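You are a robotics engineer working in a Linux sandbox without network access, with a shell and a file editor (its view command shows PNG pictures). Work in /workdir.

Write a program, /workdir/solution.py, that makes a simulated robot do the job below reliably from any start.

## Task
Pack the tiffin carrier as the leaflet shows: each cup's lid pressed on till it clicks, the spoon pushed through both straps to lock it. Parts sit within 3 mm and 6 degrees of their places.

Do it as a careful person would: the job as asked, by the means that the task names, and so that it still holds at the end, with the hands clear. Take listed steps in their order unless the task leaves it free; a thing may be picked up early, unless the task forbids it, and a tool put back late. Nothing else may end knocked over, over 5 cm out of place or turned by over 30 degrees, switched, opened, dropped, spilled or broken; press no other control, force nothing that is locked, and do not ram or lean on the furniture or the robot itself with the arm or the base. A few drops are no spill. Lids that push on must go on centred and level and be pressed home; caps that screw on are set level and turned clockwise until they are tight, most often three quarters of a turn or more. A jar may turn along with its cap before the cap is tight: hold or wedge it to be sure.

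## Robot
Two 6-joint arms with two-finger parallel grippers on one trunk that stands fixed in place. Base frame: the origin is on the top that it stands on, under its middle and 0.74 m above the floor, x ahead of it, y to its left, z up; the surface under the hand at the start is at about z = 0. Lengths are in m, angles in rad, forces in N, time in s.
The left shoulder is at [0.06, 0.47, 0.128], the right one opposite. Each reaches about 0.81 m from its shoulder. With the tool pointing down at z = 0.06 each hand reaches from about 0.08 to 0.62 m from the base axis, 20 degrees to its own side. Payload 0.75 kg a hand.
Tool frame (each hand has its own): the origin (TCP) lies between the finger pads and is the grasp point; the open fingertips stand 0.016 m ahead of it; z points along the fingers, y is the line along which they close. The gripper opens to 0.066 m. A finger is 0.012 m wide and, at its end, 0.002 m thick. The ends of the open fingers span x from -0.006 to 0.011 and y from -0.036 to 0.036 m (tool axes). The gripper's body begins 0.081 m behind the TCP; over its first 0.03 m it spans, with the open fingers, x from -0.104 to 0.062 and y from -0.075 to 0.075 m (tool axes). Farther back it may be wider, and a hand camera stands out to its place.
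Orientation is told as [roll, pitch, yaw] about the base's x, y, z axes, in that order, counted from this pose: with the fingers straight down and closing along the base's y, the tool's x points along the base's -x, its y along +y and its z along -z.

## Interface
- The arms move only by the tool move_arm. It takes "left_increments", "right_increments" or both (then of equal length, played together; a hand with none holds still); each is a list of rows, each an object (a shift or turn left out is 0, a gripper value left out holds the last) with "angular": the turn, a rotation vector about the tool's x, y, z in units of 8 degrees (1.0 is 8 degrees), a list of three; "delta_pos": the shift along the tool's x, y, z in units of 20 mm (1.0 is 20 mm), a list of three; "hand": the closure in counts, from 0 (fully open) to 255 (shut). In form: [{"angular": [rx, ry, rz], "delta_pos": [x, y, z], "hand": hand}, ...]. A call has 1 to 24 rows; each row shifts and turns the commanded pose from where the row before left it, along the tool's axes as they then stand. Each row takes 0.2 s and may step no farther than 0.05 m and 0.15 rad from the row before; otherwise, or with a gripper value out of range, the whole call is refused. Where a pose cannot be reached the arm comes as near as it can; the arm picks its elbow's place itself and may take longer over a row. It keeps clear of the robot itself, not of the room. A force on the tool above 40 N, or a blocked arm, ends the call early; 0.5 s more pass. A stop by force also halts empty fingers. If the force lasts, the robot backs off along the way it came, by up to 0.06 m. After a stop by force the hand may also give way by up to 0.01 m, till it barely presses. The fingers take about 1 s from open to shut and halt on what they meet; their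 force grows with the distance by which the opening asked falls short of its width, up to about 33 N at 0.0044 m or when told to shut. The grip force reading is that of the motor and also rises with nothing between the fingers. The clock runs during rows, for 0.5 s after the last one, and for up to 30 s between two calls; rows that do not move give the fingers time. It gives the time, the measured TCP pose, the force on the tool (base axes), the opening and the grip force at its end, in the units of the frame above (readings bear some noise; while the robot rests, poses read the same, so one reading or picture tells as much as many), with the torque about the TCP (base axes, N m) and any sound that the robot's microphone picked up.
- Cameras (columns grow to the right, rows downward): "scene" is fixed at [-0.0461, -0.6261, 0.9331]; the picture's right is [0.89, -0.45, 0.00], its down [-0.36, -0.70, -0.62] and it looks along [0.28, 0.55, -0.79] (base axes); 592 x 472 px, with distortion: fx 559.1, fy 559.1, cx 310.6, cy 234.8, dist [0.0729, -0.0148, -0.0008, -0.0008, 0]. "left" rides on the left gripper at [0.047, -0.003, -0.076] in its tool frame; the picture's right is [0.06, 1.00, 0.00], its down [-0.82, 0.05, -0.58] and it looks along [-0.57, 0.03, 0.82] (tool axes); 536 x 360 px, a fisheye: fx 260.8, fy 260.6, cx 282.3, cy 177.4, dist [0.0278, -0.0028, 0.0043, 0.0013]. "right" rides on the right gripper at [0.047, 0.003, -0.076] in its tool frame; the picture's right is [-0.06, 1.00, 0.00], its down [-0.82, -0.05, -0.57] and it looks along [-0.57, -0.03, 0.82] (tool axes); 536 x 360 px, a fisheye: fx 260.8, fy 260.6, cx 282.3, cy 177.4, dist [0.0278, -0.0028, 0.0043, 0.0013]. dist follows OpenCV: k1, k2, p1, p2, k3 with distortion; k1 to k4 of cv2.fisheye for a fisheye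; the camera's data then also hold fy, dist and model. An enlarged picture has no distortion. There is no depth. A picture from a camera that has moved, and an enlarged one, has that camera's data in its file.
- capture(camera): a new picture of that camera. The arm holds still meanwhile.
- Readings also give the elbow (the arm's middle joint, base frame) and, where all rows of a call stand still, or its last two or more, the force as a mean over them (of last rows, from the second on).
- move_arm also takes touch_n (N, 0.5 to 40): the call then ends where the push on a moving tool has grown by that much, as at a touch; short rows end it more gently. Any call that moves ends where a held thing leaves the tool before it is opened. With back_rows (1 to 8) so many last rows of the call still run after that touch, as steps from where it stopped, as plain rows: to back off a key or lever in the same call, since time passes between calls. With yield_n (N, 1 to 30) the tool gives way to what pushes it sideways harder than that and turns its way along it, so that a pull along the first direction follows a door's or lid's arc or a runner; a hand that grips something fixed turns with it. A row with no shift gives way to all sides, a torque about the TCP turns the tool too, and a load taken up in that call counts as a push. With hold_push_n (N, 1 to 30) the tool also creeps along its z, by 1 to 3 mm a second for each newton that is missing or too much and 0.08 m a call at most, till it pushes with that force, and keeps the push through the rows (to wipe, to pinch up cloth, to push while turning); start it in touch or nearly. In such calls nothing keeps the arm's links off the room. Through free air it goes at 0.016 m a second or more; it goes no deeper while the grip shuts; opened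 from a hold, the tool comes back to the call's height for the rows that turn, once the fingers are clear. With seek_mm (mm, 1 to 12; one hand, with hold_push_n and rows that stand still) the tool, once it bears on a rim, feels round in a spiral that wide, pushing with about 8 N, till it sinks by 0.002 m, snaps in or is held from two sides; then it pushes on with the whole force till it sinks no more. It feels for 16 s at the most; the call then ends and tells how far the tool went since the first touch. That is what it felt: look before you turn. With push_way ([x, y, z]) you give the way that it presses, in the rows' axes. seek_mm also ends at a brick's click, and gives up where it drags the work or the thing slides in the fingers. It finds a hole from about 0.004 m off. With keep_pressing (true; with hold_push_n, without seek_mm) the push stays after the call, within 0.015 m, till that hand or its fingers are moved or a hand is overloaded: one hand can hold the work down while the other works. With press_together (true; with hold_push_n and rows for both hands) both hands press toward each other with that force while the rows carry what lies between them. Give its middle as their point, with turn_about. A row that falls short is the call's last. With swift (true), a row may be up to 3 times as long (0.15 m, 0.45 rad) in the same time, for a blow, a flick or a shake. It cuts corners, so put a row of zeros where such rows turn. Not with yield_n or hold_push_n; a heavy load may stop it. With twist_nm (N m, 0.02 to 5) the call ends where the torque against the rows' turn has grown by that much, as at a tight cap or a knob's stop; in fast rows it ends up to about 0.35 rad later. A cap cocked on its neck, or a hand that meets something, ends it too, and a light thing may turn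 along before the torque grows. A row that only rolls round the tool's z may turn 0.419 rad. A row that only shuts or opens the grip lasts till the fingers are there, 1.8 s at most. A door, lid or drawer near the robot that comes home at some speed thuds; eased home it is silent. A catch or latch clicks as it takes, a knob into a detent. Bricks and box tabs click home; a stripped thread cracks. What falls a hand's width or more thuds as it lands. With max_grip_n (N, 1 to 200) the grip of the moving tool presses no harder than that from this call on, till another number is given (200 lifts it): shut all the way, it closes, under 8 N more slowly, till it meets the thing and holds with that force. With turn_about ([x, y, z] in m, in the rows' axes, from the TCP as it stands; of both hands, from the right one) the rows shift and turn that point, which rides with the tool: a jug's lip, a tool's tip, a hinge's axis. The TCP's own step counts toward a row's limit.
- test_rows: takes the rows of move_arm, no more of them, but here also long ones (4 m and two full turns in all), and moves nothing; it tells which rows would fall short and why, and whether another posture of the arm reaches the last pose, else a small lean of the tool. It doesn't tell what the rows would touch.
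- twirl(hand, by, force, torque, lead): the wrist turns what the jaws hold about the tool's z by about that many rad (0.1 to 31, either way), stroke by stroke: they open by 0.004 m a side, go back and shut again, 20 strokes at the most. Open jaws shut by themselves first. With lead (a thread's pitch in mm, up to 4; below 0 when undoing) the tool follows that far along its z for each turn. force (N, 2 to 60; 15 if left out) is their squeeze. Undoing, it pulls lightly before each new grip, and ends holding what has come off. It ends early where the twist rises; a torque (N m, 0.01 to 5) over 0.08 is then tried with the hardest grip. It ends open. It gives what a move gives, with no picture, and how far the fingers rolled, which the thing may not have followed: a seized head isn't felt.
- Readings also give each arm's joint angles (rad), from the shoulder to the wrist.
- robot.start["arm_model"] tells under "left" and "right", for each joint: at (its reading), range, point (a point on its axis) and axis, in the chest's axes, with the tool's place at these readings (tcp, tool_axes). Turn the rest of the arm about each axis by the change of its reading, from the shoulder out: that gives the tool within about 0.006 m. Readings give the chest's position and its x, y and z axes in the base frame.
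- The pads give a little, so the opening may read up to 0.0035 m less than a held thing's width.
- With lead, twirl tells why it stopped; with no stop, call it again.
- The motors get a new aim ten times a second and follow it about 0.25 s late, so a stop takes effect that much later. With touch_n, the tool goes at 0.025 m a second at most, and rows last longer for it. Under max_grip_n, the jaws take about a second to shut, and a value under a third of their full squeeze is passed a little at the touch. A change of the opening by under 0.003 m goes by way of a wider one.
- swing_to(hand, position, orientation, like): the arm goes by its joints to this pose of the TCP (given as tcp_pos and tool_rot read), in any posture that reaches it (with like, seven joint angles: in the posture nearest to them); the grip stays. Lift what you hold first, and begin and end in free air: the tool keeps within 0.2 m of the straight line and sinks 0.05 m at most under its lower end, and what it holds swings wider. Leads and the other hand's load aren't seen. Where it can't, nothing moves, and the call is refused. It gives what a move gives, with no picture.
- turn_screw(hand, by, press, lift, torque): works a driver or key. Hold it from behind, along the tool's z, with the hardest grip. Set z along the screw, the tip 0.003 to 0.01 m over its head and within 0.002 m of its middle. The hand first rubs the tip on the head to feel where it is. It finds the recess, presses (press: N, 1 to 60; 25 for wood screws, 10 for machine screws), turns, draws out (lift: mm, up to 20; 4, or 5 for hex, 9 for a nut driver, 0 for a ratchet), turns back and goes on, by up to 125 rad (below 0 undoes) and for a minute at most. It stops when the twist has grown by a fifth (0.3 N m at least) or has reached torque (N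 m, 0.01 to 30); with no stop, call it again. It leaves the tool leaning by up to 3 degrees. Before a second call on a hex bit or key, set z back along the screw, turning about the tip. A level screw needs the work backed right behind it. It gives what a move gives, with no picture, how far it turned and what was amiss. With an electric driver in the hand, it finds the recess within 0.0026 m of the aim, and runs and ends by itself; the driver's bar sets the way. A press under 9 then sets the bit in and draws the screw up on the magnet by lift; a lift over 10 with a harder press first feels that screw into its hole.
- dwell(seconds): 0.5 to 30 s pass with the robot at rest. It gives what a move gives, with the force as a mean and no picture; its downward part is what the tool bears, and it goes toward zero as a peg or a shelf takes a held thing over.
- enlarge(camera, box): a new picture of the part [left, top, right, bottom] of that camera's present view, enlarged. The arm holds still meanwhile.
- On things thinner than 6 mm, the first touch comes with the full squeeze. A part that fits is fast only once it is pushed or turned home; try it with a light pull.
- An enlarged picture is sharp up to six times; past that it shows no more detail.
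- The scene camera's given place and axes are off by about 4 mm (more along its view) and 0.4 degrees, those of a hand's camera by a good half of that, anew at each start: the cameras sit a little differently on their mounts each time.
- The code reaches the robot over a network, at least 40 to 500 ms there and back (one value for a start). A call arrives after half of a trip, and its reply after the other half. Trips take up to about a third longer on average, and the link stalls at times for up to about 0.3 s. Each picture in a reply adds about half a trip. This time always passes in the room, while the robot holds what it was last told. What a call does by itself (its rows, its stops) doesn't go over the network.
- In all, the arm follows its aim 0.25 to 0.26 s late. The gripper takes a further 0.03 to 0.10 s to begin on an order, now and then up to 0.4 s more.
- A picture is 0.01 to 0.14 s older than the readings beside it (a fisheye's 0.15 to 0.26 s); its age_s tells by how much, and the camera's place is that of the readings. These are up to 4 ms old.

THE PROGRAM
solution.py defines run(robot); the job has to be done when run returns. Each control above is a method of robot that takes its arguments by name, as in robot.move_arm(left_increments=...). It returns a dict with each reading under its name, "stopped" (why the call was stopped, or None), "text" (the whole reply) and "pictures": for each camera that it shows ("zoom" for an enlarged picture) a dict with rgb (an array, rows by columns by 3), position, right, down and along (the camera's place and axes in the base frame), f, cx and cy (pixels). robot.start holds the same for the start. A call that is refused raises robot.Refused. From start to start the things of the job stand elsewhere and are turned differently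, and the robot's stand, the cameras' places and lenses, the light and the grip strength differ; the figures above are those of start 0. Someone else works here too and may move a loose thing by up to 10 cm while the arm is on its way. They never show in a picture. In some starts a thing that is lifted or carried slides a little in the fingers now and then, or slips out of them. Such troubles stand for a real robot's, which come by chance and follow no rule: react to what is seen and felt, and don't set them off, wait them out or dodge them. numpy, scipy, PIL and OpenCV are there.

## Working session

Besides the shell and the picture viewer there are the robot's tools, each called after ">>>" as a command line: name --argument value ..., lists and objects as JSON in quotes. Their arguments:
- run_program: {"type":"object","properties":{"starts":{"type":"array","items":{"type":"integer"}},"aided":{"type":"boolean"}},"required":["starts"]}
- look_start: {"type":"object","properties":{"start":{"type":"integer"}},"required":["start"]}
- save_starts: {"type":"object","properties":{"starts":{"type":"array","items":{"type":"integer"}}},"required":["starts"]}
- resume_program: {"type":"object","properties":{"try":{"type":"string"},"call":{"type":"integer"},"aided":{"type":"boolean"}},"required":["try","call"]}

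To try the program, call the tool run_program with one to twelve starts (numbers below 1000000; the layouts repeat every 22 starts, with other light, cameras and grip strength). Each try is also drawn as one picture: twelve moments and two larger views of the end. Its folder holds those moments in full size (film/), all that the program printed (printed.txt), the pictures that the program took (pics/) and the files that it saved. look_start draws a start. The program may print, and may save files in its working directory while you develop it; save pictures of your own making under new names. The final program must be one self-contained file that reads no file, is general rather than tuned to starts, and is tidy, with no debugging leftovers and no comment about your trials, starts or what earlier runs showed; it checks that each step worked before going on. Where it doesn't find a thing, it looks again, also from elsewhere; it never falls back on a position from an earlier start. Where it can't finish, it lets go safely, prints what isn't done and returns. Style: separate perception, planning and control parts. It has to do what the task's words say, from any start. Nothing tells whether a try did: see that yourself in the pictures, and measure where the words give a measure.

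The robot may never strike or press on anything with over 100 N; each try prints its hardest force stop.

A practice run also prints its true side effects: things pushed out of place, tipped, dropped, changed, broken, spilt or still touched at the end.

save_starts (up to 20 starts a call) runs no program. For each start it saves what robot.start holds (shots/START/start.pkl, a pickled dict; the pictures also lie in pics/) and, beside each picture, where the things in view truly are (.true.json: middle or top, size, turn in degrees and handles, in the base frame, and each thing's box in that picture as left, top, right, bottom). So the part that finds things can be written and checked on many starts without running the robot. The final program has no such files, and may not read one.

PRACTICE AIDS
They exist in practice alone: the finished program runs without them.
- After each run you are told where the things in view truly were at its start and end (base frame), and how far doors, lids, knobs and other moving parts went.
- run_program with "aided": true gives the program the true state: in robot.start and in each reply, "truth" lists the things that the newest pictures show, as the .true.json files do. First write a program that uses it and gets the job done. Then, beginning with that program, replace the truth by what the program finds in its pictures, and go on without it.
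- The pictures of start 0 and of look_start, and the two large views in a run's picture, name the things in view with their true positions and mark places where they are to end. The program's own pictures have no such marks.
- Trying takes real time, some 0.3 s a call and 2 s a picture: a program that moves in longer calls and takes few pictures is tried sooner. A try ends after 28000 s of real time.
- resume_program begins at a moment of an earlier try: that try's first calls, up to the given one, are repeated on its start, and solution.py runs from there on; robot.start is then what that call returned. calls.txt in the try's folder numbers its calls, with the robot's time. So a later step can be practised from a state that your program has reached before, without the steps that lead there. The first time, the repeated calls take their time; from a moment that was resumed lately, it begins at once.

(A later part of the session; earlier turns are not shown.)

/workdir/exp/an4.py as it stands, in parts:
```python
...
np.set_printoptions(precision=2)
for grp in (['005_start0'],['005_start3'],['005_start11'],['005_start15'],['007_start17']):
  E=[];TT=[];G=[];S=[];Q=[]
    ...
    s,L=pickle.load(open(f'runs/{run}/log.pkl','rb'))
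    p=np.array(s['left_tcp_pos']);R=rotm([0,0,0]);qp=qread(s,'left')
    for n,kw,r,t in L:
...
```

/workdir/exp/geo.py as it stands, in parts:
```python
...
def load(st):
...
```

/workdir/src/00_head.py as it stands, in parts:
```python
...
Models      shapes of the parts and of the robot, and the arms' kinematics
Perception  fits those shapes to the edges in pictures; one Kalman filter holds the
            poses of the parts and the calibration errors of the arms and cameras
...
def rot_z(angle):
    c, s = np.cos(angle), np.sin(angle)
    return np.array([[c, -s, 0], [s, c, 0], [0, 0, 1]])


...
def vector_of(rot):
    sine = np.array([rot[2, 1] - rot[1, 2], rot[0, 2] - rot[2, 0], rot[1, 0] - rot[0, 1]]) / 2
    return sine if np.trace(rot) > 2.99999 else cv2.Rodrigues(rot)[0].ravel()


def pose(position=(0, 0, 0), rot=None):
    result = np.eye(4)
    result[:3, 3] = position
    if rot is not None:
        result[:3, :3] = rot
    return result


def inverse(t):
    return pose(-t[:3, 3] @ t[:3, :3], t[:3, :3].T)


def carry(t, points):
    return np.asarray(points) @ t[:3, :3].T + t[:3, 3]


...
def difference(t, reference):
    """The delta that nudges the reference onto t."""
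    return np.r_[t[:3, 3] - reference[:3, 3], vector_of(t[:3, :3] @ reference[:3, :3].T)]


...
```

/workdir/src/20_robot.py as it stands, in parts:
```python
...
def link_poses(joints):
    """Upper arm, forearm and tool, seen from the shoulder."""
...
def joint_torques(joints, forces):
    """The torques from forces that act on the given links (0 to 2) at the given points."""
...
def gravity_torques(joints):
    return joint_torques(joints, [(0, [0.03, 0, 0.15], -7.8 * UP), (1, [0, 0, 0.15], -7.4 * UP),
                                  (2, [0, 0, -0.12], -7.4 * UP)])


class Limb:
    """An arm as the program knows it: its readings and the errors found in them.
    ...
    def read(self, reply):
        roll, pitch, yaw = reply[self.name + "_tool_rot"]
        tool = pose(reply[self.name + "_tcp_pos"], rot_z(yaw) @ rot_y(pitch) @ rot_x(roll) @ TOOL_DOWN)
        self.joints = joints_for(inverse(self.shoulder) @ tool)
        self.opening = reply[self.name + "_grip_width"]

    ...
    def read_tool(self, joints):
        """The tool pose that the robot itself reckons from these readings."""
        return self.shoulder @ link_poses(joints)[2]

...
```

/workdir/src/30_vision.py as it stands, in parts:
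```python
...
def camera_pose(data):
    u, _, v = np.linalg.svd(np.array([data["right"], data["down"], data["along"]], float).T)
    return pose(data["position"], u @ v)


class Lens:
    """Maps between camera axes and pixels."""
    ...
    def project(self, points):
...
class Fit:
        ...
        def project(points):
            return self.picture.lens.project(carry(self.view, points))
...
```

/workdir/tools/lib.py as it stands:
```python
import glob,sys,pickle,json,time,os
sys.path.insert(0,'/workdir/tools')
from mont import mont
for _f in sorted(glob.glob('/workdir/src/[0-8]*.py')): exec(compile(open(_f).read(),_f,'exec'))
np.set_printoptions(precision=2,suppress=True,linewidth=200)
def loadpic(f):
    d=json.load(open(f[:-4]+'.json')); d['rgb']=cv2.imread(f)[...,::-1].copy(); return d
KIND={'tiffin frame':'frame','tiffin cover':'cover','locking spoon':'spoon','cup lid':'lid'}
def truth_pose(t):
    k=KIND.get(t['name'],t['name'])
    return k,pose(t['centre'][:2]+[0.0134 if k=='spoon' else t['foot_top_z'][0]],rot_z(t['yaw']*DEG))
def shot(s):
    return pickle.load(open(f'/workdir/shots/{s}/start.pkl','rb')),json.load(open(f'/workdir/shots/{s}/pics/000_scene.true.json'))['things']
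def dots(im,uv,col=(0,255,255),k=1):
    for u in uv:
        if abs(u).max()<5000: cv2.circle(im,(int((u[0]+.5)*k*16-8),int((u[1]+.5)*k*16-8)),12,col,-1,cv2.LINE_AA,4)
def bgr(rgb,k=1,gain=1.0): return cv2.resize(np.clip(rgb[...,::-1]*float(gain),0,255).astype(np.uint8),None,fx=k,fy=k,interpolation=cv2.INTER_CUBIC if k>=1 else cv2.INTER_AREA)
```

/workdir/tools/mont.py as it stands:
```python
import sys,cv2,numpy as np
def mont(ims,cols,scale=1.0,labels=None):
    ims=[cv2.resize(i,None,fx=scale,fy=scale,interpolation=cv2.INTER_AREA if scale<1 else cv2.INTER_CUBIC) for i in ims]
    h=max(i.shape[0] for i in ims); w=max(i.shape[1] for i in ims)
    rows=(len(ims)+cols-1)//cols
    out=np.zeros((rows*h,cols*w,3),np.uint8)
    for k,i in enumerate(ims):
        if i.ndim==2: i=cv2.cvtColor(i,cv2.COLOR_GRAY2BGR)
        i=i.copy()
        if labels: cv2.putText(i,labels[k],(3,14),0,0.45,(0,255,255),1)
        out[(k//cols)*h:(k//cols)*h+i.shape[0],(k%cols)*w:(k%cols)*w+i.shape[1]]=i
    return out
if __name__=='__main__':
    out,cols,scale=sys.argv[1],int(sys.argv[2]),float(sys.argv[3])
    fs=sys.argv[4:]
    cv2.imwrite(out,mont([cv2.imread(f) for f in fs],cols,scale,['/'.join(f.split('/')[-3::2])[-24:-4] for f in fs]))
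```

View /workdir/start0/pics/000_scene.png

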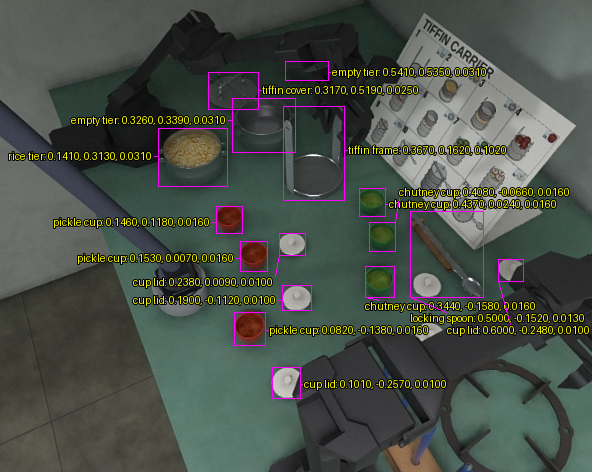

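```bash
cd /workdir && ls runs/008_start0 runs/008_start0/pics | head -30; ls runs/006_start16/pics | head -40; python3 tools/mont.py v/a.png 4 0.8 shots/{1,2,3,5,6,7,8,9,10,11,12,13}/pics/000_scene.png; python3 -c "
import json
for t in json.load(open('shots/0/pics/000_scene.true.json'))['things']: print(t)"
```

```text
runs/008_start0:
calls.txt
film
film.png
log.pkl
pics
printed.txt
solution.py

runs/008_start0/pics:
000_left.json
000_left.png
000_right.json
000_right.png
000_scene.json
000_scene.png
000_left.json
000_left.png
000_right.json
000_right.png
000_scene.json
000_scene.png
005_scene.json
005_scene.png
006_zoom.json
006_zoom.png
007_zoom.json
007_zoom.png
008_zoom.json
008_zoom.png
009_zoom.json
009_zoom.png
010_zoom.json
010_zoom.png
011_zoom.json
011_zoom.png
012_zoom.json
012_zoom.png
013_zoom.json
013_zoom.png
014_zoom.json
014_zoom.png
016_zoom.json
016_zoom.png
017_zoom.json
017_zoom.png
018_zoom.json
018_zoom.png
019_zoom.json
019_zoom.png
020_zoom.json
020_zoom.png
021_zoom.json
021_zoom.png
022_zoom.json
022_zoom.png
{'name': 'tiffin frame', 'centre': [0.367, 0.162, 0.102], 'size': [0.138, 0.138, 0.203], 'yaw': -167.0, 'tilt': 0, 'foot_top_z': [0.0, 0.203], 'box': [283, 106, 344, 200]}
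{'name': 'rice tier', 'centre': [0.141, 0.313, 0.031], 'size': [0.148, 0.129, 0.062], 'yaw': -17.0, 'tilt': 0, 'foot_top_z': [0.0, 0.062], 'box': [158, 128, 227, 186]}
{'name': 'empty tier', 'centre': [0.326, 0.339, 0.031], 'size': [0.148, 0.129, 0.062], 'yaw': -1.0, 'tilt': 0, 'foot_top_z': [0.0, 0.062], 'box': [232, 98, 295, 152]}
{'name': 'pickle cup', 'centre': [0.153, 0.007, 0.016], 'size': [0.054, 0.054, 0.032], 'yaw': 91.0, 'tilt': 0, 'foot_top_z': [0.0, 0.032], 'box': [240, 241, 267, 271]}
{'name': 'pickle cup', 'centre': [0.082, -0.138, 0.016], 'size': [0.054, 0.054, 0.032], 'yaw': -6.0, 'tilt': 0, 'foot_top_z': [0.0, 0.032], 'box': [234, 312, 265, 345]}
{'name': 'pickle cup', 'centre': [0.146, 0.118, 0.016], 'size': [0.054, 0.054, 0.032], 'yaw': 99.0, 'tilt': 0, 'foot_top_z': [0.0, 0.032], 'box': [216, 206, 242, 233]}
{'name': 'empty tier', 'centre': [0.541, 0.535, 0.031], 'size': [0.148, 0.129, 0.062], 'yaw': -83.0, 'tilt': 0, 'foot_top_z': [0.0, 0.062], 'box': [285, 61, 328, 80]}
{'name': 'chutney cup', 'centre': [0.437, 0.024, 0.016], 'size': [0.054, 0.054, 0.032], 'yaw': -26.0, 'tilt': 0, 'foot_top_z': [0.0, 0.032], 'box': [359, 188, 385, 216]}
{'name': 'chutney cup', 'centre': [0.344, -0.158, 0.016], 'size': [0.054, 0.054, 0.032], 'yaw': 4.0, 'tilt': 0, 'foot_top_z': [0.0, 0.032], 'box': [365, 266, 394, 297]}
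{'name': 'chutney cup', 'centre': [0.408, -0.066, 0.016], 'size': [0.054, 0.054, 0.032], 'yaw': -105.0, 'tilt': 0, 'foot_top_z': [0.0, 0.032], 'box': [369, 222, 395, 251]}
{'name': 'tiffin cover', 'centre': [0.317, 0.519, 0.025], 'size': [0.148, 0.129, 0.05], 'yaw': -70.0, 'tilt': 0, 'foot_top_z': [0.0, 0.05], 'box': [208, 72, 258, 109]}
{'name': 'locking spoon', 'centre': [0.5, -0.152, 0.013], 'size': [0.239, 0.031, 0.006], 'yaw': -90.0, 'tilt': 0, 'foot_top_z': [0.01, 0.017], 'box': [410, 211, 483, 297]}
{'name': 'cup lid', 'centre': [0.101, -0.257, 0.01], 'size': [0.054, 0.054, 0.02], 'yaw': -63.0, 'tilt': 0, 'foot_top_z': [0.0, 0.02], 'box': [272, 367, 300, 398]}
{'name': 'cup lid', 'centre': [0.19, -0.112, 0.01], 'size': [0.054, 0.054, 0.02], 'yaw': 3.0, 'tilt': 0, 'foot_top_z': [0.0, 0.02], 'box': [282, 285, 311, 310]}
{'name': 'cup lid', 'centre': [0.6, -0.248, 0.01], 'size': [0.054, 0.054, 0.02], 'yaw': 70.0, 'tilt': 0, 'foot_top_z': [0.0, 0.02], 'box': [498, 259, 523, 281]}
{'name': 'cup lid', 'centre': [0.238, 0.009, 0.01], 'size': [0.054, 0.054, 0.02], 'yaw': -177.0, 'tilt': 0, 'foot_top_z': [0.0, 0.02], 'box': [279, 233, 305, 255]}
```

View /workdir/v/a.png

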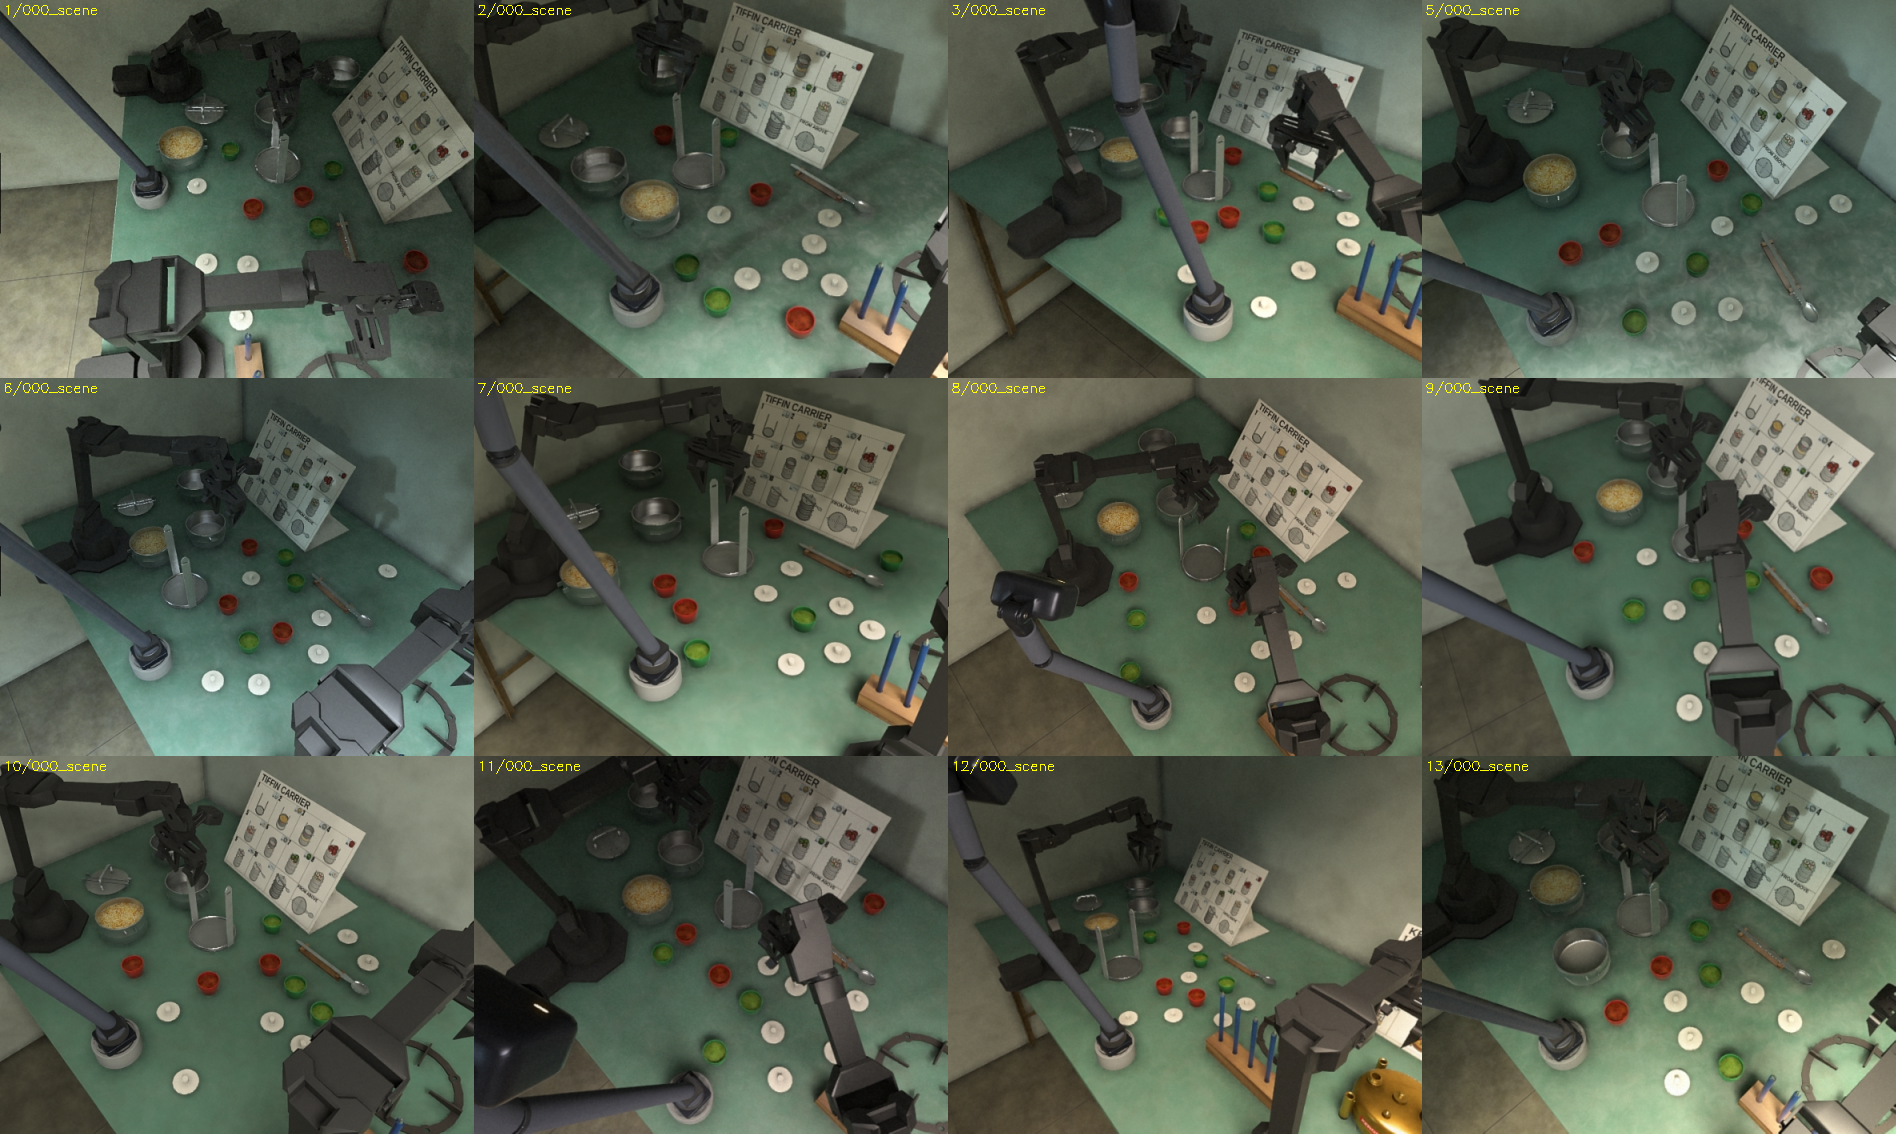

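```bash
cd /workdir && cat > /tmp/a.py <<'E'
exec(open('/workdir/tools/lib.py').read())
ims=[]
for s,(x0,y0) in ((7,(300,10)),(5,(300,0)),(10,(260,0)),(9,(340,0))):
    st,tr=shot(s); im=bgr(st['pictures']['scene']['rgb'][y0:y0+260,x0:x0+250],3,1.3)
    for k in range(0,260,20):
        cv2.putText(im,str(x0+k),(k*3,10),0,0.35,(0,255,255)); cv2.putText(im,str(y0+k),(0,k*3+4),0,0.35,(0,255,255))
        for j in range(0,260,20): cv2.circle(im,(k*3+1,j*3+1),1,(0,0,255),-1)
    ims.append(im)
cv2.imwrite('v/a.png',mont(ims,2))
for r in ('005_start3','005_start11'):
    st,log=pickle.load(open(f'runs/{r}/log.pkl','rb'))
    L=Limb('left',st,camera_pose(st['pictures']['left'])); print(L.mount[:3,3]*1e3, vector_of(L.mount[:3,:3])*1e3)
    n=0
    for name,kw,d,t in log:
        if 'left_tcp_pos' in d: L.read(d)
        if name=='capture' and 'left' in d['pictures']:
            m=inverse(L.read_tool(L.joints))@camera_pose(d['pictures']['left']); n+=1
            if n<6: print('  ',m[:3,3]*1e3, vector_of(m[:3,:3])*1e3)
print(log[3][2]['text'])
print([ (n,list(d.keys())) for n,k,d,t in log if n=='capture'][0])
E
python3 /tmp/a.py
```

```text
[ 47.02  -2.99 -75.19] [-490.64 -460.43 1459.88]
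   [ 47.1   -2.94 -74.92] [-488.56 -460.94 1460.77]
   [ 46.82  -2.91 -74.97] [-489.3  -461.36 1460.2 ]
   [ 47.28  -3.03 -74.85] [-491.55 -460.84 1460.54]
   [ 47.04  -3.18 -75.13] [-489.77 -460.75 1460.76]
   [ 46.55  -2.75 -74.78] [-489.41 -461.94 1459.89]
[ 47.08  -2.83 -74.89] [-490.36 -461.63 1459.87]
   [ 47.01  -2.98 -74.88] [-490.31 -461.18 1460.18]
   [ 47.04  -3.35 -74.73] [-490.76 -462.04 1461.28]
   [ 47.3   -3.03 -74.84] [-489.93 -461.87 1459.2 ]
   [ 47.37  -3.05 -74.86] [-490.14 -461.58 1459.63]
   [ 46.89  -2.83 -74.89] [-490.18 -460.27 1460.01]
taken
('capture', ['stopped', 'text', 'taken', 'truth', 'pictures'])
```

View /workdir/v/a.png

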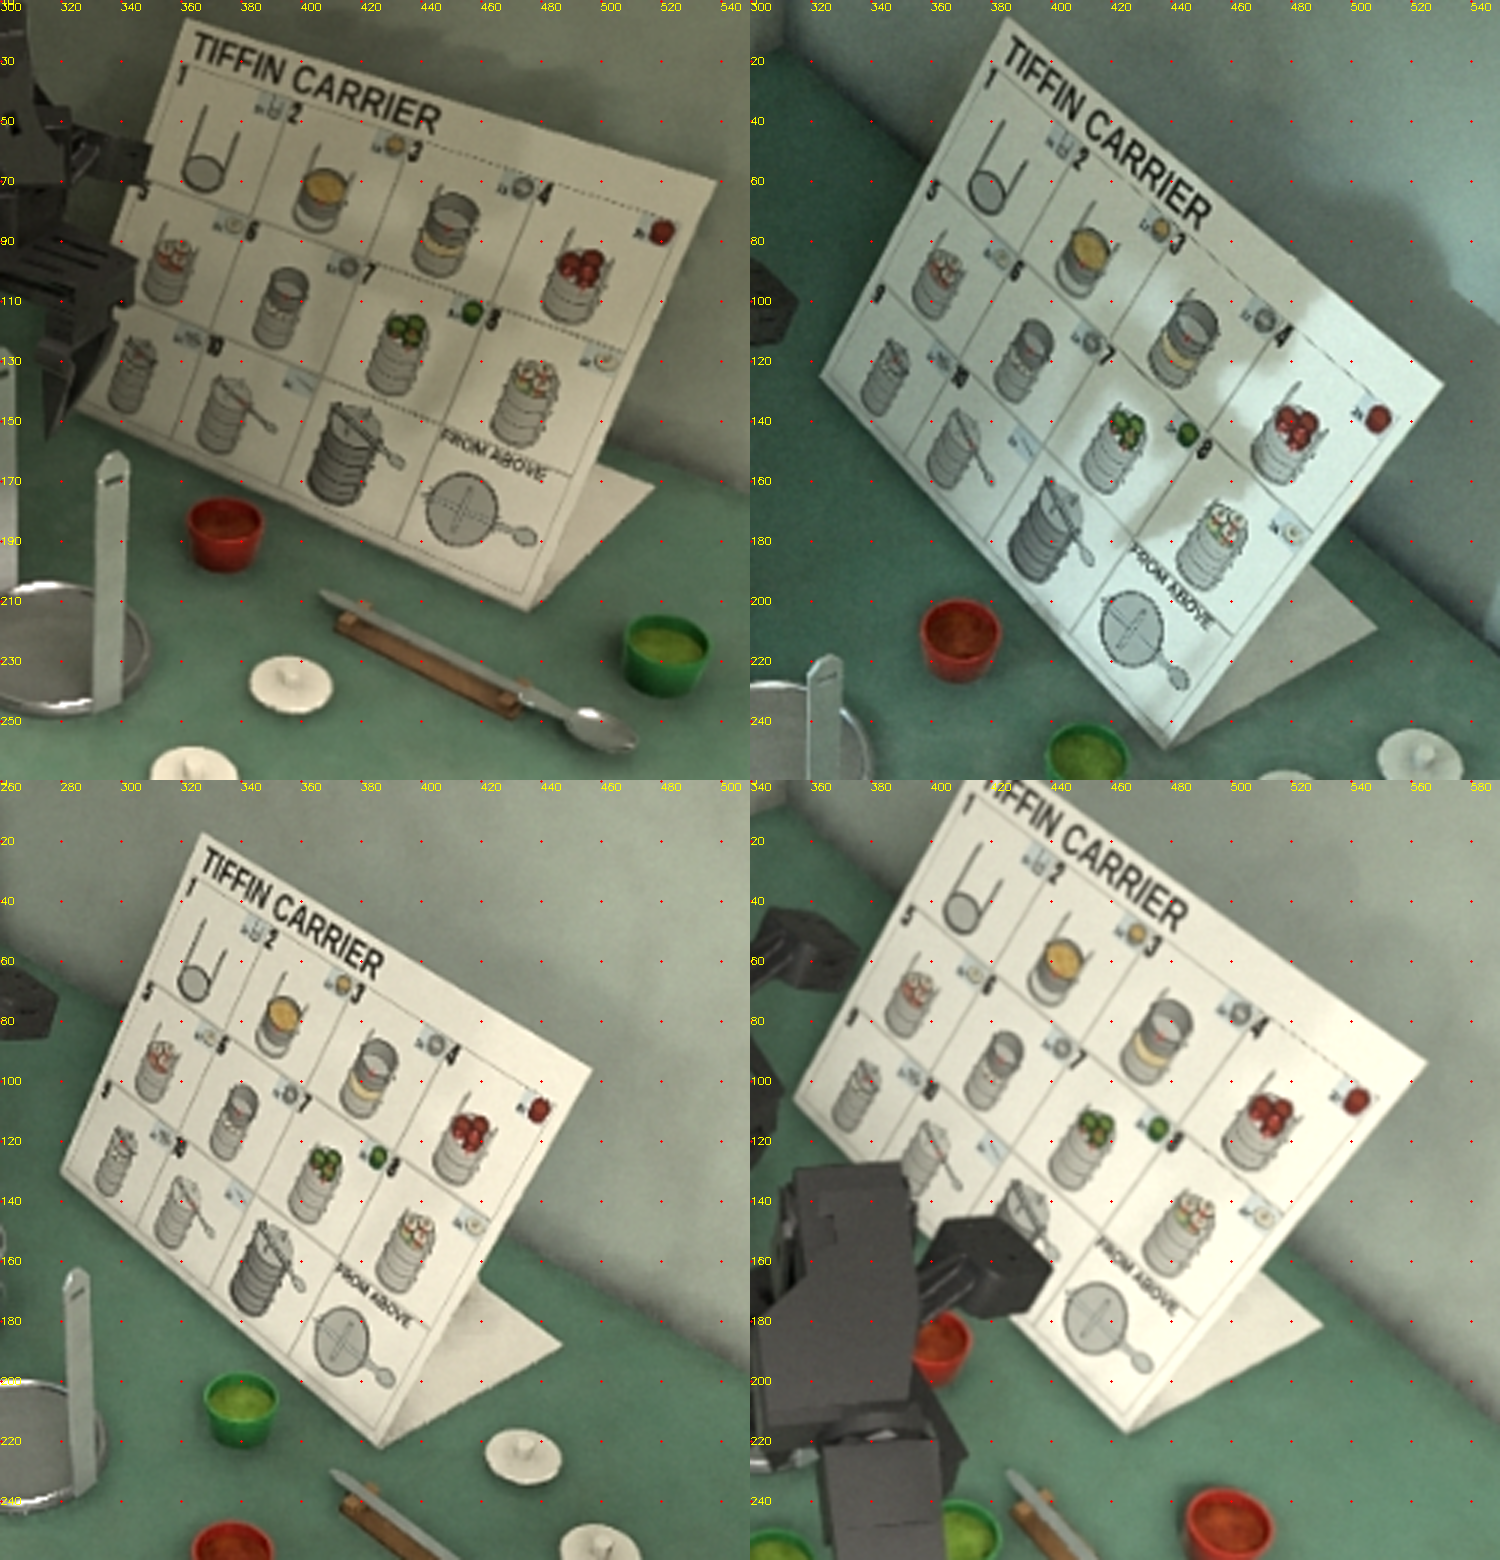

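```bash
cd /workdir && cat > /tmp/a.py <<'E'
exec(open('/workdir/tools/lib.py').read())
from scipy.optimize import least_squares
D={7:((300,10),(0,0),[(186,18),(717,180),(527,611),(75,412),(655,486)]),5:((300,0),(750,0),[(1006,16),(1444,383),(1167,748),(820,376),(1377,628)]),10:((260,0),(0,780),[(203,832),(592,1070),(380,1446),(60,1172),(562,1345)])}
for s,(o,m,pts) in D.items():
    st,tr=shot(s); p=st['pictures']['scene']; L=Lens(p); C=camera_pose(p)
    uv=(np.array(pts)-m+.5)/3-.5+o
    def res(v):
        x,y,a,w,b,h,f=v
        P=carry(pose([x,y,0],rot_z(a)),np.array([[b,w,h],[b,-w,h],[0,-w,0],[0,w,0],[f,-w,0]]))
        return (L.project(carry(inverse(C),P))-uv).ravel()
    r=least_squares(res,[.56,.2,0,.2,.1,.25,.15]); print(s,r.x*1e3,abs(r.fun).max())
E
python3 /tmp/a.py; python3 - <<'E'
import pickle
st,log=pickle.load(open('/workdir/runs/005_start3/log.pkl','rb'))
for n,k,d,t in log[:8]:
    print(n,{a:b for a,b in d.items() if a not in('truth','pictures')}) if n!='capture' else print(d['pictures'])
    if n=='move_arm': break
E
```

```text
7 [621.94  64.86 -31.83 201.89 133.66 270.1  191.76] 1.7695865357111416
5 [600.21 157.85 -31.09 208.52 147.4  261.78 189.04] 0.7757927160432132
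10 [ 587.21  149.27 -114.66  208.34  148.64  259.67  188.25] 0.29337692664125825
move_arm {'stopped': None, 'text': "time: 3.6\nleft_tcp_pos: [0.3461, 0.3813, 0.2565]\nleft_tool_rot: [0.005, 0.009, -0.002]\nleft_force: [-0.7, 1.0, -0.1]\nleft_wrist_torque: [-0.13, -0.05, -0.01]\nleft_grip_width: 0.066\nleft_grasp_force: 0.0\nleft_joint angles: [0.302, -0.188, 0.0, 1.684, -0.002, 1.656, 0.298]\nleft_elbow: [0.0621, 0.469, 0.4338]\nright_tcp_pos: [0.3008, -0.4511, 0.2959]\nright_tool_rot: [0.01, 0.019, 0.004]\nright_force: [6.7, 1.7, -2.5]\nright_wrist_torque: [0.1, -0.27, 0.01]\nright_grip_width: 0.066\nright_grasp_force: 0.1\nright_joint angles: [0.068, -0.353, 0.0, 1.703, 0.012, 1.81, 0.068]\nright_elbow: [0.013, -0.473, 0.4298]\nright joints allow a turn about the tool's z of: [2.967, -2.967]\nchest position: [-0.0, 0.0001, 0.128]\nchest axes: [[1.0, 0.0, 0.0], [0.0, 1.0, 0.0], [0.0, 0.0, 1.0]]", 'time': 3.6, 'left_tcp_pos': [0.3461, 0.3813, 0.2565], 'left_tool_rot': [0.005, 0.009, -0.002], 'left_force': [-0.7, 1.0, -0.1], 'left_wrist_torque': [-0.13, -0.05, -0.01], 'left_grip_width': 0.066, 'left_grasp_force': 0.0, 'left_joint angles': [0.302, -0.188, 0.0, 1.684, -0.002, 1.656, 0.298], 'left_elbow': [0.0621, 0.469, 0.4338], 'right_tcp_pos': [0.3008, -0.4511, 0.2959], 'right_tool_rot': [0.01, 0.019, 0.004], 'right_force': [6.7, 1.7, -2.5], 'right_wrist_torque': [0.1, -0.27, 0.01], 'right_grip_width': 0.066, 'right_grasp_force': 0.1, 'right_joint angles': [0.068, -0.353, 0.0, 1.703, 0.012, 1.81, 0.068], 'right_elbow': [0.013, -0.473, 0.4298], "right joints allow a turn about the tool's z of": [2.967, -2.967], 'chest position': [-0.0, 0.0001, 0.128], 'chest axes': [[1.0, 0.0, 0.0], [0.0, 1.0, 0.0], [0.0, 0.0, 1.0]], 'cmd': (array([ 0.3 , -0.45,  0.3 ]), array([[-9.99975500e-01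, -8.39972980e-05, -6.99943884e-03],
       [ 6.77626358e-21,  9.99928001e-01, -1.19997120e-02],
       [ 6.99994283e-03, -1.19994180e-02, -9.99903503e-01]]))}
```

```bash
cd /workdir && cat exp/an5.py | head -60; cat > /tmp/a.py <<'E'
exec(open('/workdir/tools/lib.py').read())
for r in ('008_start0','008_start10'):
    st,log=pickle.load(open(f'runs/{r}/log.pkl','rb'))
    for h in HANDS:
        L=Limb(h,st,camera_pose(st['pictures'][h])); E=[];T=[];G=[];T2=[]
        for name,kw,d,t in log:
            if 'cmd' not in d: continue
            L.read(d); q=L.joints; e=q-d['cmd'][1][h]
            F=np.array(d[h+'_force']);M=np.array(d[h+'_wrist_torque'])
            up,fo,to=link_poses(q)
            axes=np.array([UP,up[:3,1],up[:3,1],fo[:3,2],fo[:3,:3]@rot_z(q[3])[:,1],to[:3,2]])
            T.append(joint_torques(q,[(2,[0,0,-HAND_LENGTH],F)])+axes@M);T2.append(joint_torques(q,[(2,[0,0,0],F)])+axes@M);E.append(e);G.append(gravity_torques(q))
        E,T,G,T2=map(np.array,(E,T,G,T2))
        for TT in (T,T2):
          o=[]
          for j in range(6):
            A=np.c_[TT[:,j],G[:,j],np.ones(len(E))]; c=np.linalg.lstsq(A,E[:,j],rcond=1e-6)[0]; o.append('%.1f(%.1f/%.1f)'%(c[0]*1e3,(A@c-E[:,j]).std()*1e3,E[:,j].std()*1e3))
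          print(r,h,*o)
E
python3 /tmp/a.py
```

```text
src=open('exp/errm.py').read(); exec(src[:src.index('for sets in')])
np.set_printoptions(precision=1)
for run in ('008_start0','008_start10'):
  s,L=pickle.load(open(f'runs/{run}/log.pkl','rb'))
  for h in ('left','right'):
    E=[];G=[];S=[];TT=[];N=[]
    for n,kw,r,t in L:
        if 'cmd' not in r: continue
        q0,q1=r['cmd'][0][h],r['cmd'][1][h]; q=qread(r,h); a,o,_=axes(q,h);Rr=fk(q,h)[1]
        pts=[(o[1]+o[2])/2,(o[2]+o[3])/2,o[3]+Rr[:,2]*.08];ms=[.8,.75,.75]
        G.append([sum(m*a[j]@np.cross(c-o[j],[0,0,-9.8]) for c,m in list(zip(pts,ms))[[0,0,1,2,2,2][j]:]) for j in range(6)])
        E.append(q-q1);S.append(np.sign(q1-q0)*(abs(q1-q0)>0.039));TT.append(np.cross(a,o[3]-o)@r[h+'_force']);N.append('angular' in kw[h+'_increments'][-1])
    E,G,S,TT,N=map(np.array,(E,G,S,TT,N)); print(run,h,len(E),'[const,grav,width,width*|grav|,width*nostill]')
    for j in range(6):
        k=S[:,j]!=0; A=np.c_[np.ones(len(E)),G[:,j],-S[:,j],-S[:,j]*abs(G[:,j]),-S[:,j]*N][k];c=np.linalg.lstsq(A,E[k,j]*1e3,rcond=1e-3)[0]
        B=np.c_[TT[:,j],G[:,j]];d=np.linalg.lstsq(B,E[:,j]*1e3,rcond=1e-3)[0]
        print('  j',j,c,'res %.1f'%(A@c-E[k,j]*1e3).std(),*(('tau,grav',d,'res %.1f'%(B@d-E[:,j]*1e3).std()) if j<3 else ()))
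008_start0 left 10.4(3.2/4.4) 7.8(3.2/15.9) 4.7(3.4/10.1) 26.0(2.6/3.8) 13.3(3.1/5.9) 39.5(4.8/5.1)
008_start0 left 5.0(3.8/4.4) 2.0(15.5/15.9) 2.3(4.0/10.1) -0.1(3.3/3.8) 0.3(5.3/5.9) 39.5(4.8/5.1)
008_start0 right 10.8(4.1/5.5) 7.4(3.3/15.2) 4.3(4.0/9.1) 35.6(2.6/4.0) 11.3(3.2/5.0) 92.9(4.8/5.7)
008_start0 right 7.2(4.4/5.5) 4.8(13.2/15.2) 2.2(4.7/9.1) 2.2(3.7/4.0) 0.1(4.6/5.0) 92.9(4.8/5.7)
008_start10 left 7.1(2.9/4.0) 7.7(3.4/17.5) 4.4(6.3/10.2) 27.9(2.9/4.7) 12.7(4.2/6.8) 29.6(4.4/4.6)
008_start10 left 3.7(3.4/4.0) 1.2(17.4/17.5) 2.0(5.4/10.2) 2.7(3.8/4.7) -0.4(6.4/6.8) 29.6(4.4/4.6)
008_start10 right 8.6(3.8/4.4) 7.7(3.6/13.4) 4.5(3.8/8.1) 25.7(2.6/3.9) 11.3(3.2/5.4) 61.4(4.5/5.0)
008_start10 right 4.8(4.0/4.4) 1.2(13.2/13.4) 2.0(4.7/8.1) 2.0(3.5/3.9) 0.3(4.8/5.4) 61.4(4.5/5.0)
```

```bash
cd /workdir && cat > /tmp/a.py <<'E'
exec(open('/workdir/tools/lib.py').read())
np.set_printoptions(precision=1)
C=np.array([11,7.6,4.4,33,13,80])*1e-3
for r in ('008_start0',):
    st,log=pickle.load(open(f'runs/{r}/log.pkl','rb'))
    for h in HANDS[:1]:
        L=Limb(h,st,camera_pose(st['pictures'][h])); n=0
        for name,kw,d,t in log:
            if 'cmd' not in d: continue
            L.read(d); q=L.joints; e=q-d['cmd'][1][h]
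            F=np.array(d[h+'_force']);M=np.array(d[h+'_wrist_torque'])
            up,fo,to=link_poses(q)
            axes=np.array([UP,up[:3,1],up[:3,1],fo[:3,2],fo[:3,:3]@rot_z(q[3])[:,1],to[:3,2]])
            T=joint_torques(q,[(2,[0,0,-HAND_LENGTH],F)])+axes@M
            dd=difference(L.read_tool(q-C*T),L.read_tool(d['cmd'][1][h]))
            n+=1
            if n<22 or n>60: print(len(kw[h+'_increments']),np.sign(d['cmd'][1][h]-d['cmd'][0][h]).astype(int),(C*T*1e3),(e-C*T)*1e3,dd*1e3)
E
python3 /tmp/a.py
```

```text
9 [ 1 -1  1 -1 -1 -1] [-4.  17.2 -8.9  2.2  3.   6.4] [-0.2  4.9  8.5  2.7 -1.3 -3.3] [-1.5  0.2 -4.5 -0.7 12.8  2.6]
4 [-1  1  1  1  1  1] [  5.3 -10.1  -8.5  -4.2  -5.   -7.3] [ 6.   5.3  8.8 -3.4  2.2 13.8] [-2.6  0.6 -4.2 -2.8 14.1 -6.8]
2 [ 1 -1 -1 -1 -1  1] [-7.1 16.2  9.4  2.3  5.5  1.3] [ -2.3   7.3   3.9   7.9   4.6 -15.7] [-1.6  0.3 -4.  -1.1 18.7  9.8]
9 [-1  1 -1  1  1  1] [ 2.8 -9.6 10.9 -2.8 -5.3  0.1] [-1.3  3.7  8.2  3.3 -0.1 -5.1] [-1.   0.4 -3.8  4.4 11.8  3.9]
2 [-1 -1 -1  1 -1 -1] [ 1.7 20.2 11.3 -2.8  5.2  2.4] [ 5.   2.9  6.6 -3.2  0.5  2.6] [-0.5  1.  -3.2 -0.7 10.3  2. ]
4 [ 1  1  1 -1 -1 -1] [-2.  -7.6 -7.3  2.4  5.1 -2.1] [ 0.9  5.3  3.8 -1.9  3.1  2.5] [-0.7 -0.  -3.   0.  12.  -1.9]
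10 [ 1 -1  1  1  1 -1] [-4.1 17.9 -7.2 -3.5 -4.7  0.3] [-1.5  7.7 -0.7 -1.7  3.8  3.1] [-0.  -0.7 -1.5 -2.1 10.9 -4.3]
4 [ 1 -1  1 -1  1 -1] [-0.3 16.6 -6.8  3.5 -4.9 -0.6] [-4.4  7.5  1.2 -2.6  3.2 -1.5] [-0.3 -1.4 -1.7 -3.1 11.8 -2.8]
2 [ 1  1 -1  1  1 -1] [-1.3 -8.5  9.7 -2.1 -5.1  1. ] [-4.8  1.   6.4 -0.9 -1.1  2.5] [-1.  -1.2 -1.9 -2.   6.2 -7.2]
22 [-1 -1 -1 -1  1  1] [ 2.9 15.7  7.3  3.4 -3.8 -2.1] [-1.2  4.7  5.6 -3.5  2.2  0.7] [-1.1 -0.7 -2.5 -0.5 13.  -2.1]
2 [ 1 -1  1  1  1  1] [-2.4 13.5 -7.9 -3.7 -5.2 -1.3] [-2.3  6.6  2.8  0.5  2.8 -0. ] [-0.3 -0.2 -1.8  2.9 11.9 -2. ]
4 [ 1 -1 -1  1  1  1] [-1.6 14.9 10.7 -3.4 -4.8 -0.5] [ 2.7  0.7  6.8 -0.8 -3.3  0.8] [-0.3  0.3 -2.1 -0.2  4.3  1.4]
10 [ 1  1 -1 -1 -1  1] [ -3.1 -11.5   9.5   3.3   5.2  -5. ] [-0.2 10.6 10.4 -1.9 -0.3  2.5] [-0.6 -0.5 -7.5 -3.2 20.7 -2.9]
4 [ 1 -1  1 -1  1  1] [ 1.2 25.  -7.   2.1 -3.5 -2.4] [-7.7 14.   8.1 -2.  -2.6  0.1] [ 1.2 -3.4 -8.  -3.9 19.2 -8.1]
2 [-1 -1 -1  1 -1 -1] [ 2.  24.4  9.9 -3.5  5.3  3.8] [ 1.1 20.6 -0.  -2.6  5.1 -2. ] [ 2.   0.  -8.7 -4.3 25.3  3. ]
23 [-1 -1  1 -1 -1 -1] [ 0.1 24.  -7.1  4.2  5.1  3.1] [ 1.2 11.4  8.4 -2.9 -0.2  1.1] [-0.9  0.1 -7.2 -0.2 19.6  0.2]
2 [ 1  1 -1 -1 -1 -1] [ -8.3 -18.9   7.7   3.1   4.7   4.9] [ 3.8 17.9 10.4  4.1 -0.3 -2.8] [ -0.5   2.5 -11.4   6.3  28.1   6.4]
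4 [ 1 -1 -1 -1 -1 -1] [-2.5 24.6 10.5  3.7  5.6  3.8] [-1.3 15.3  7.  -1.3 -4.4 -3. ] [ 1.3 -0.9 -9.2 -1.3 18.9  2.6]
21 [-1 -1  1  1  1 -1] [ 3.1 19.1 -8.2 -2.7 -4.8  3.9] [-0.1  9.3  5.4 -3.2  3.   0.8] [-1.1 -0.6 -4.2 -1.6 17.8 -0.6]
4 [ 1 -1  1 -1 -1 -1] [-1.5 16.7 -5.3  2.6  3.2 -1.1] [-2.5  7.6  4.7 -1.5  2.   1.9] [-0.9 -1.  -3.6 -0.8 14.3 -4.3]
2 [-1 -1 -1 -1  1  1] [ 1.4 17.6 10.1  3.3 -4.3  1.2] [ 3.2 10.4  4.3 -1.5 -0.8 -7.3] [ 0.5  0.5 -4.1 -0.8 14.7 10.5]
21 [-1  1 -1  1  1 -1] [ 2.3 -8.7 10.2 -3.3 -5.2  3. ] [-6.2  1.6  7.5  4.5  1.3 -3.8] [-1.4 -0.3 -2.5  7.7  8.5 -1.9]
4 [-1 -1  1  1  1  1] [-0.4 15.4 -7.3 -0.7 -5.1  0.6] [-0.2  4.2  8.8 -2.6 -1.5 -7.9] [-0.7 -0.3 -3.4  2.2 11.1  7.2]
2 [ 1 -1  1 -1  1 -1] [-1.6 14.5 -8.6  1.6 -4.7  5.8] [-3.4  7.8  6.9 -1.1 -3.7 -6.4] [ 0.4 -1.1 -3.5  3.2 10.5  2.8]
17 [-1  1 -1  1 -1  1] [  5.6 -16.    9.3  -3.9   5.4  -5. ] [-4.7 18.7  4.2  2.1  4.6  0.9] [ -2.1  -1.2 -10.3  10.8  25.5  -4.9]
2 [ 1 -1  1  1  1  1] [-1.9 27.4 -6.4 -3.9 -4.4 -8.1] [ 1.7 13.1  1.3 -6.   3.   8.5] [-1.   0.  -6.6  0.9 20.1 -4. ]
4 [ 1 -1 -1 -1 -1 -1] [-4.6 25.6 10.6  3.1  5.2  4.3] [-1.4 11.6  3.8 -3.4  4.5 -2.2] [-1.2 -0.9 -7.1  0.  19.5  2.3]
17 [ 1 -1  1 -1  1  1] [-1.  19.9 -7.7  2.7 -5.  -0.1] [-4.9 10.4  7.4 -1.   3.2 -9.9] [-1.6 -1.6 -5.8  2.6 19.4  5.4]
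4 [ 1  1  1 -1  1 -1] [ -1.6 -15.5  -6.8   2.2  -4.5  -0.2] [-5.3 11.9  7.6 -2.3  2.9 -2. ] [-2.  -2.  -5.8  0.6 22.3 -2.6]
2 [ 1 -1 -1  1 -1 -1] [-2.6 23.4  9.8 -2.5  4.2  3.4] [-5.4  8.5  7.1 -0.3  2.4 -7.3] [-1.4 -1.8 -5.   1.3 16.9  2.2]
9 [-1 -1  1 -1 -1 -1] [ 0.3 15.8 -7.7  1.7  5.1  2.1] [-3.7 -0.7  7.5 -1.3  1.3 -6.6] [-2.  -0.7 -2.5 -1.5  7.7  2.9]
```

```bash
cd /workdir && cat > /tmp/a.py <<'E'
exec(open('/workdir/tools/lib.py').read())
from scipy.spatial.transform import Rotation as Rot
C=np.array([11,7.6,4.4,33,13,80])*1e-3
for r in ('008_start0','008_start10'):
    st,log=pickle.load(open(f'runs/{r}/log.pkl','rb')); R={}
    for h in HANDS:
        L=Limb(h,st,camera_pose(st['pictures'][h])); D=[];Q=[];X=[];EE=[];qs=[]
        for name,kw,d,t in log:
            if 'cmd' not in d: continue
            L.read(d); q=L.joints; e=q-d['cmd'][1][h]
            F=np.array(d[h+'_force']);M=np.array(d[h+'_wrist_torque'])
            up,fo,to=link_poses(q)
            axes=np.array([UP,up[:3,1],up[:3,1],fo[:3,2],fo[:3,:3]@rot_z(q[3])[:,1],to[:3,2]])
            T=joint_torques(q,[(2,[0,0,-HAND_LENGTH],F)])+axes@M
            c=L.read_tool(d['cmd'][1][h]); rpy=Rot.from_matrix(c[:3,:3]@TOOL_DOWN).as_euler('xyz')
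            Q.append(np.r_[c[:3,3].round(3)-c[:3,3],vector_of(Rot.from_euler('xyz',rpy.round(2)).as_matrix()@TOOL_DOWN@c[:3,:3].T)])
            EE.append(e-C*T);X.append(gravity_torques(q));qs.append(q)
        EE,X,Q=map(np.array,(EE,X,Q)); cs=[]
        for j in range(6):
            A=np.c_[np.ones(len(X)),X[:,j]]; c=np.linalg.lstsq(A,EE[:,j],rcond=1e-6)[0]; EE[:,j]-=A@c; cs.append(c*1e3)
        D=np.array([difference(L.read_tool(q+e),L.read_tool(q)) for q,e in zip(qs,EE)]); R[h]=D
        print(r,h,'sd',D.std(0)*1e3,'corr w rounding',np.array([np.corrcoef(D[:,k],Q[:,k])[0,1] for k in range(6)]),'auto',np.array([np.corrcoef(D[1:,k],D[:-1,k])[0,1] for k in range(6)]))
    print(np.corrcoef(D.T)); print(np.array(cs).T)
E
python3 /tmp/a.py
```

```text
008_start0 left sd [0.62 0.94 1.05 2.34 3.54 4.94] corr w rounding [ 0.08 -0.25 -0.09 -0.11 -0.16  0.19] auto [ 0.09  0.1   0.08  0.   -0.14 -0.05]
008_start0 right sd [0.72 0.92 0.97 2.45 3.28 3.32] corr w rounding [ 0.04  0.25  0.02 -0.06  0.09  0.03] auto [ 0.41  0.25 -0.11 -0.12  0.02  0.02]
[[ 1.   -0.19 -0.04 -0.23  0.12 -0.05]
 [-0.19  1.    0.01  0.16 -0.07  0.34]
 [-0.04  0.01  1.    0.22 -0.48  0.09]
 [-0.23  0.16  0.22  1.   -0.14 -0.1 ]
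 [ 0.12 -0.07 -0.48 -0.14  1.   -0.12]
 [-0.05  0.34  0.09 -0.1  -0.12  1.  ]]
[[-0.72  0.64 -3.22  0.77  2.15 -0.37]
 [ 0.    2.53  2.35  5.08  9.46 -0.  ]]
008_start10 left sd [0.8  1.06 1.53 2.77 3.83 4.53] corr w rounding [ 0.02 -0.09  0.13  0.14 -0.03 -0.07] auto [0.47 0.13 0.31 0.08 0.05 0.  ]
008_start10 right sd [0.83 0.93 0.96 2.34 3.52 3.81] corr w rounding [ 0.01 -0.05 -0.11  0.01 -0.11 -0.3 ] auto [ 0.39  0.11  0.17 -0.02  0.16 -0.03]
[[ 1.   -0.07 -0.02 -0.14  0.02 -0.09]
 [-0.07  1.    0.04 -0.12  0.1   0.48]
 [-0.02  0.04  1.   -0.06 -0.5   0.07]
 [-0.14 -0.12 -0.06  1.    0.07 -0.13]
 [ 0.02  0.1  -0.5   0.07  1.   -0.15]
 [-0.09  0.48  0.07 -0.13 -0.15  1.  ]]
[[  0.69   1.61 -33.67  -1.12   0.9    0.92]
 [  0.     2.74  11.16   6.14   3.63  -0.  ]]
```

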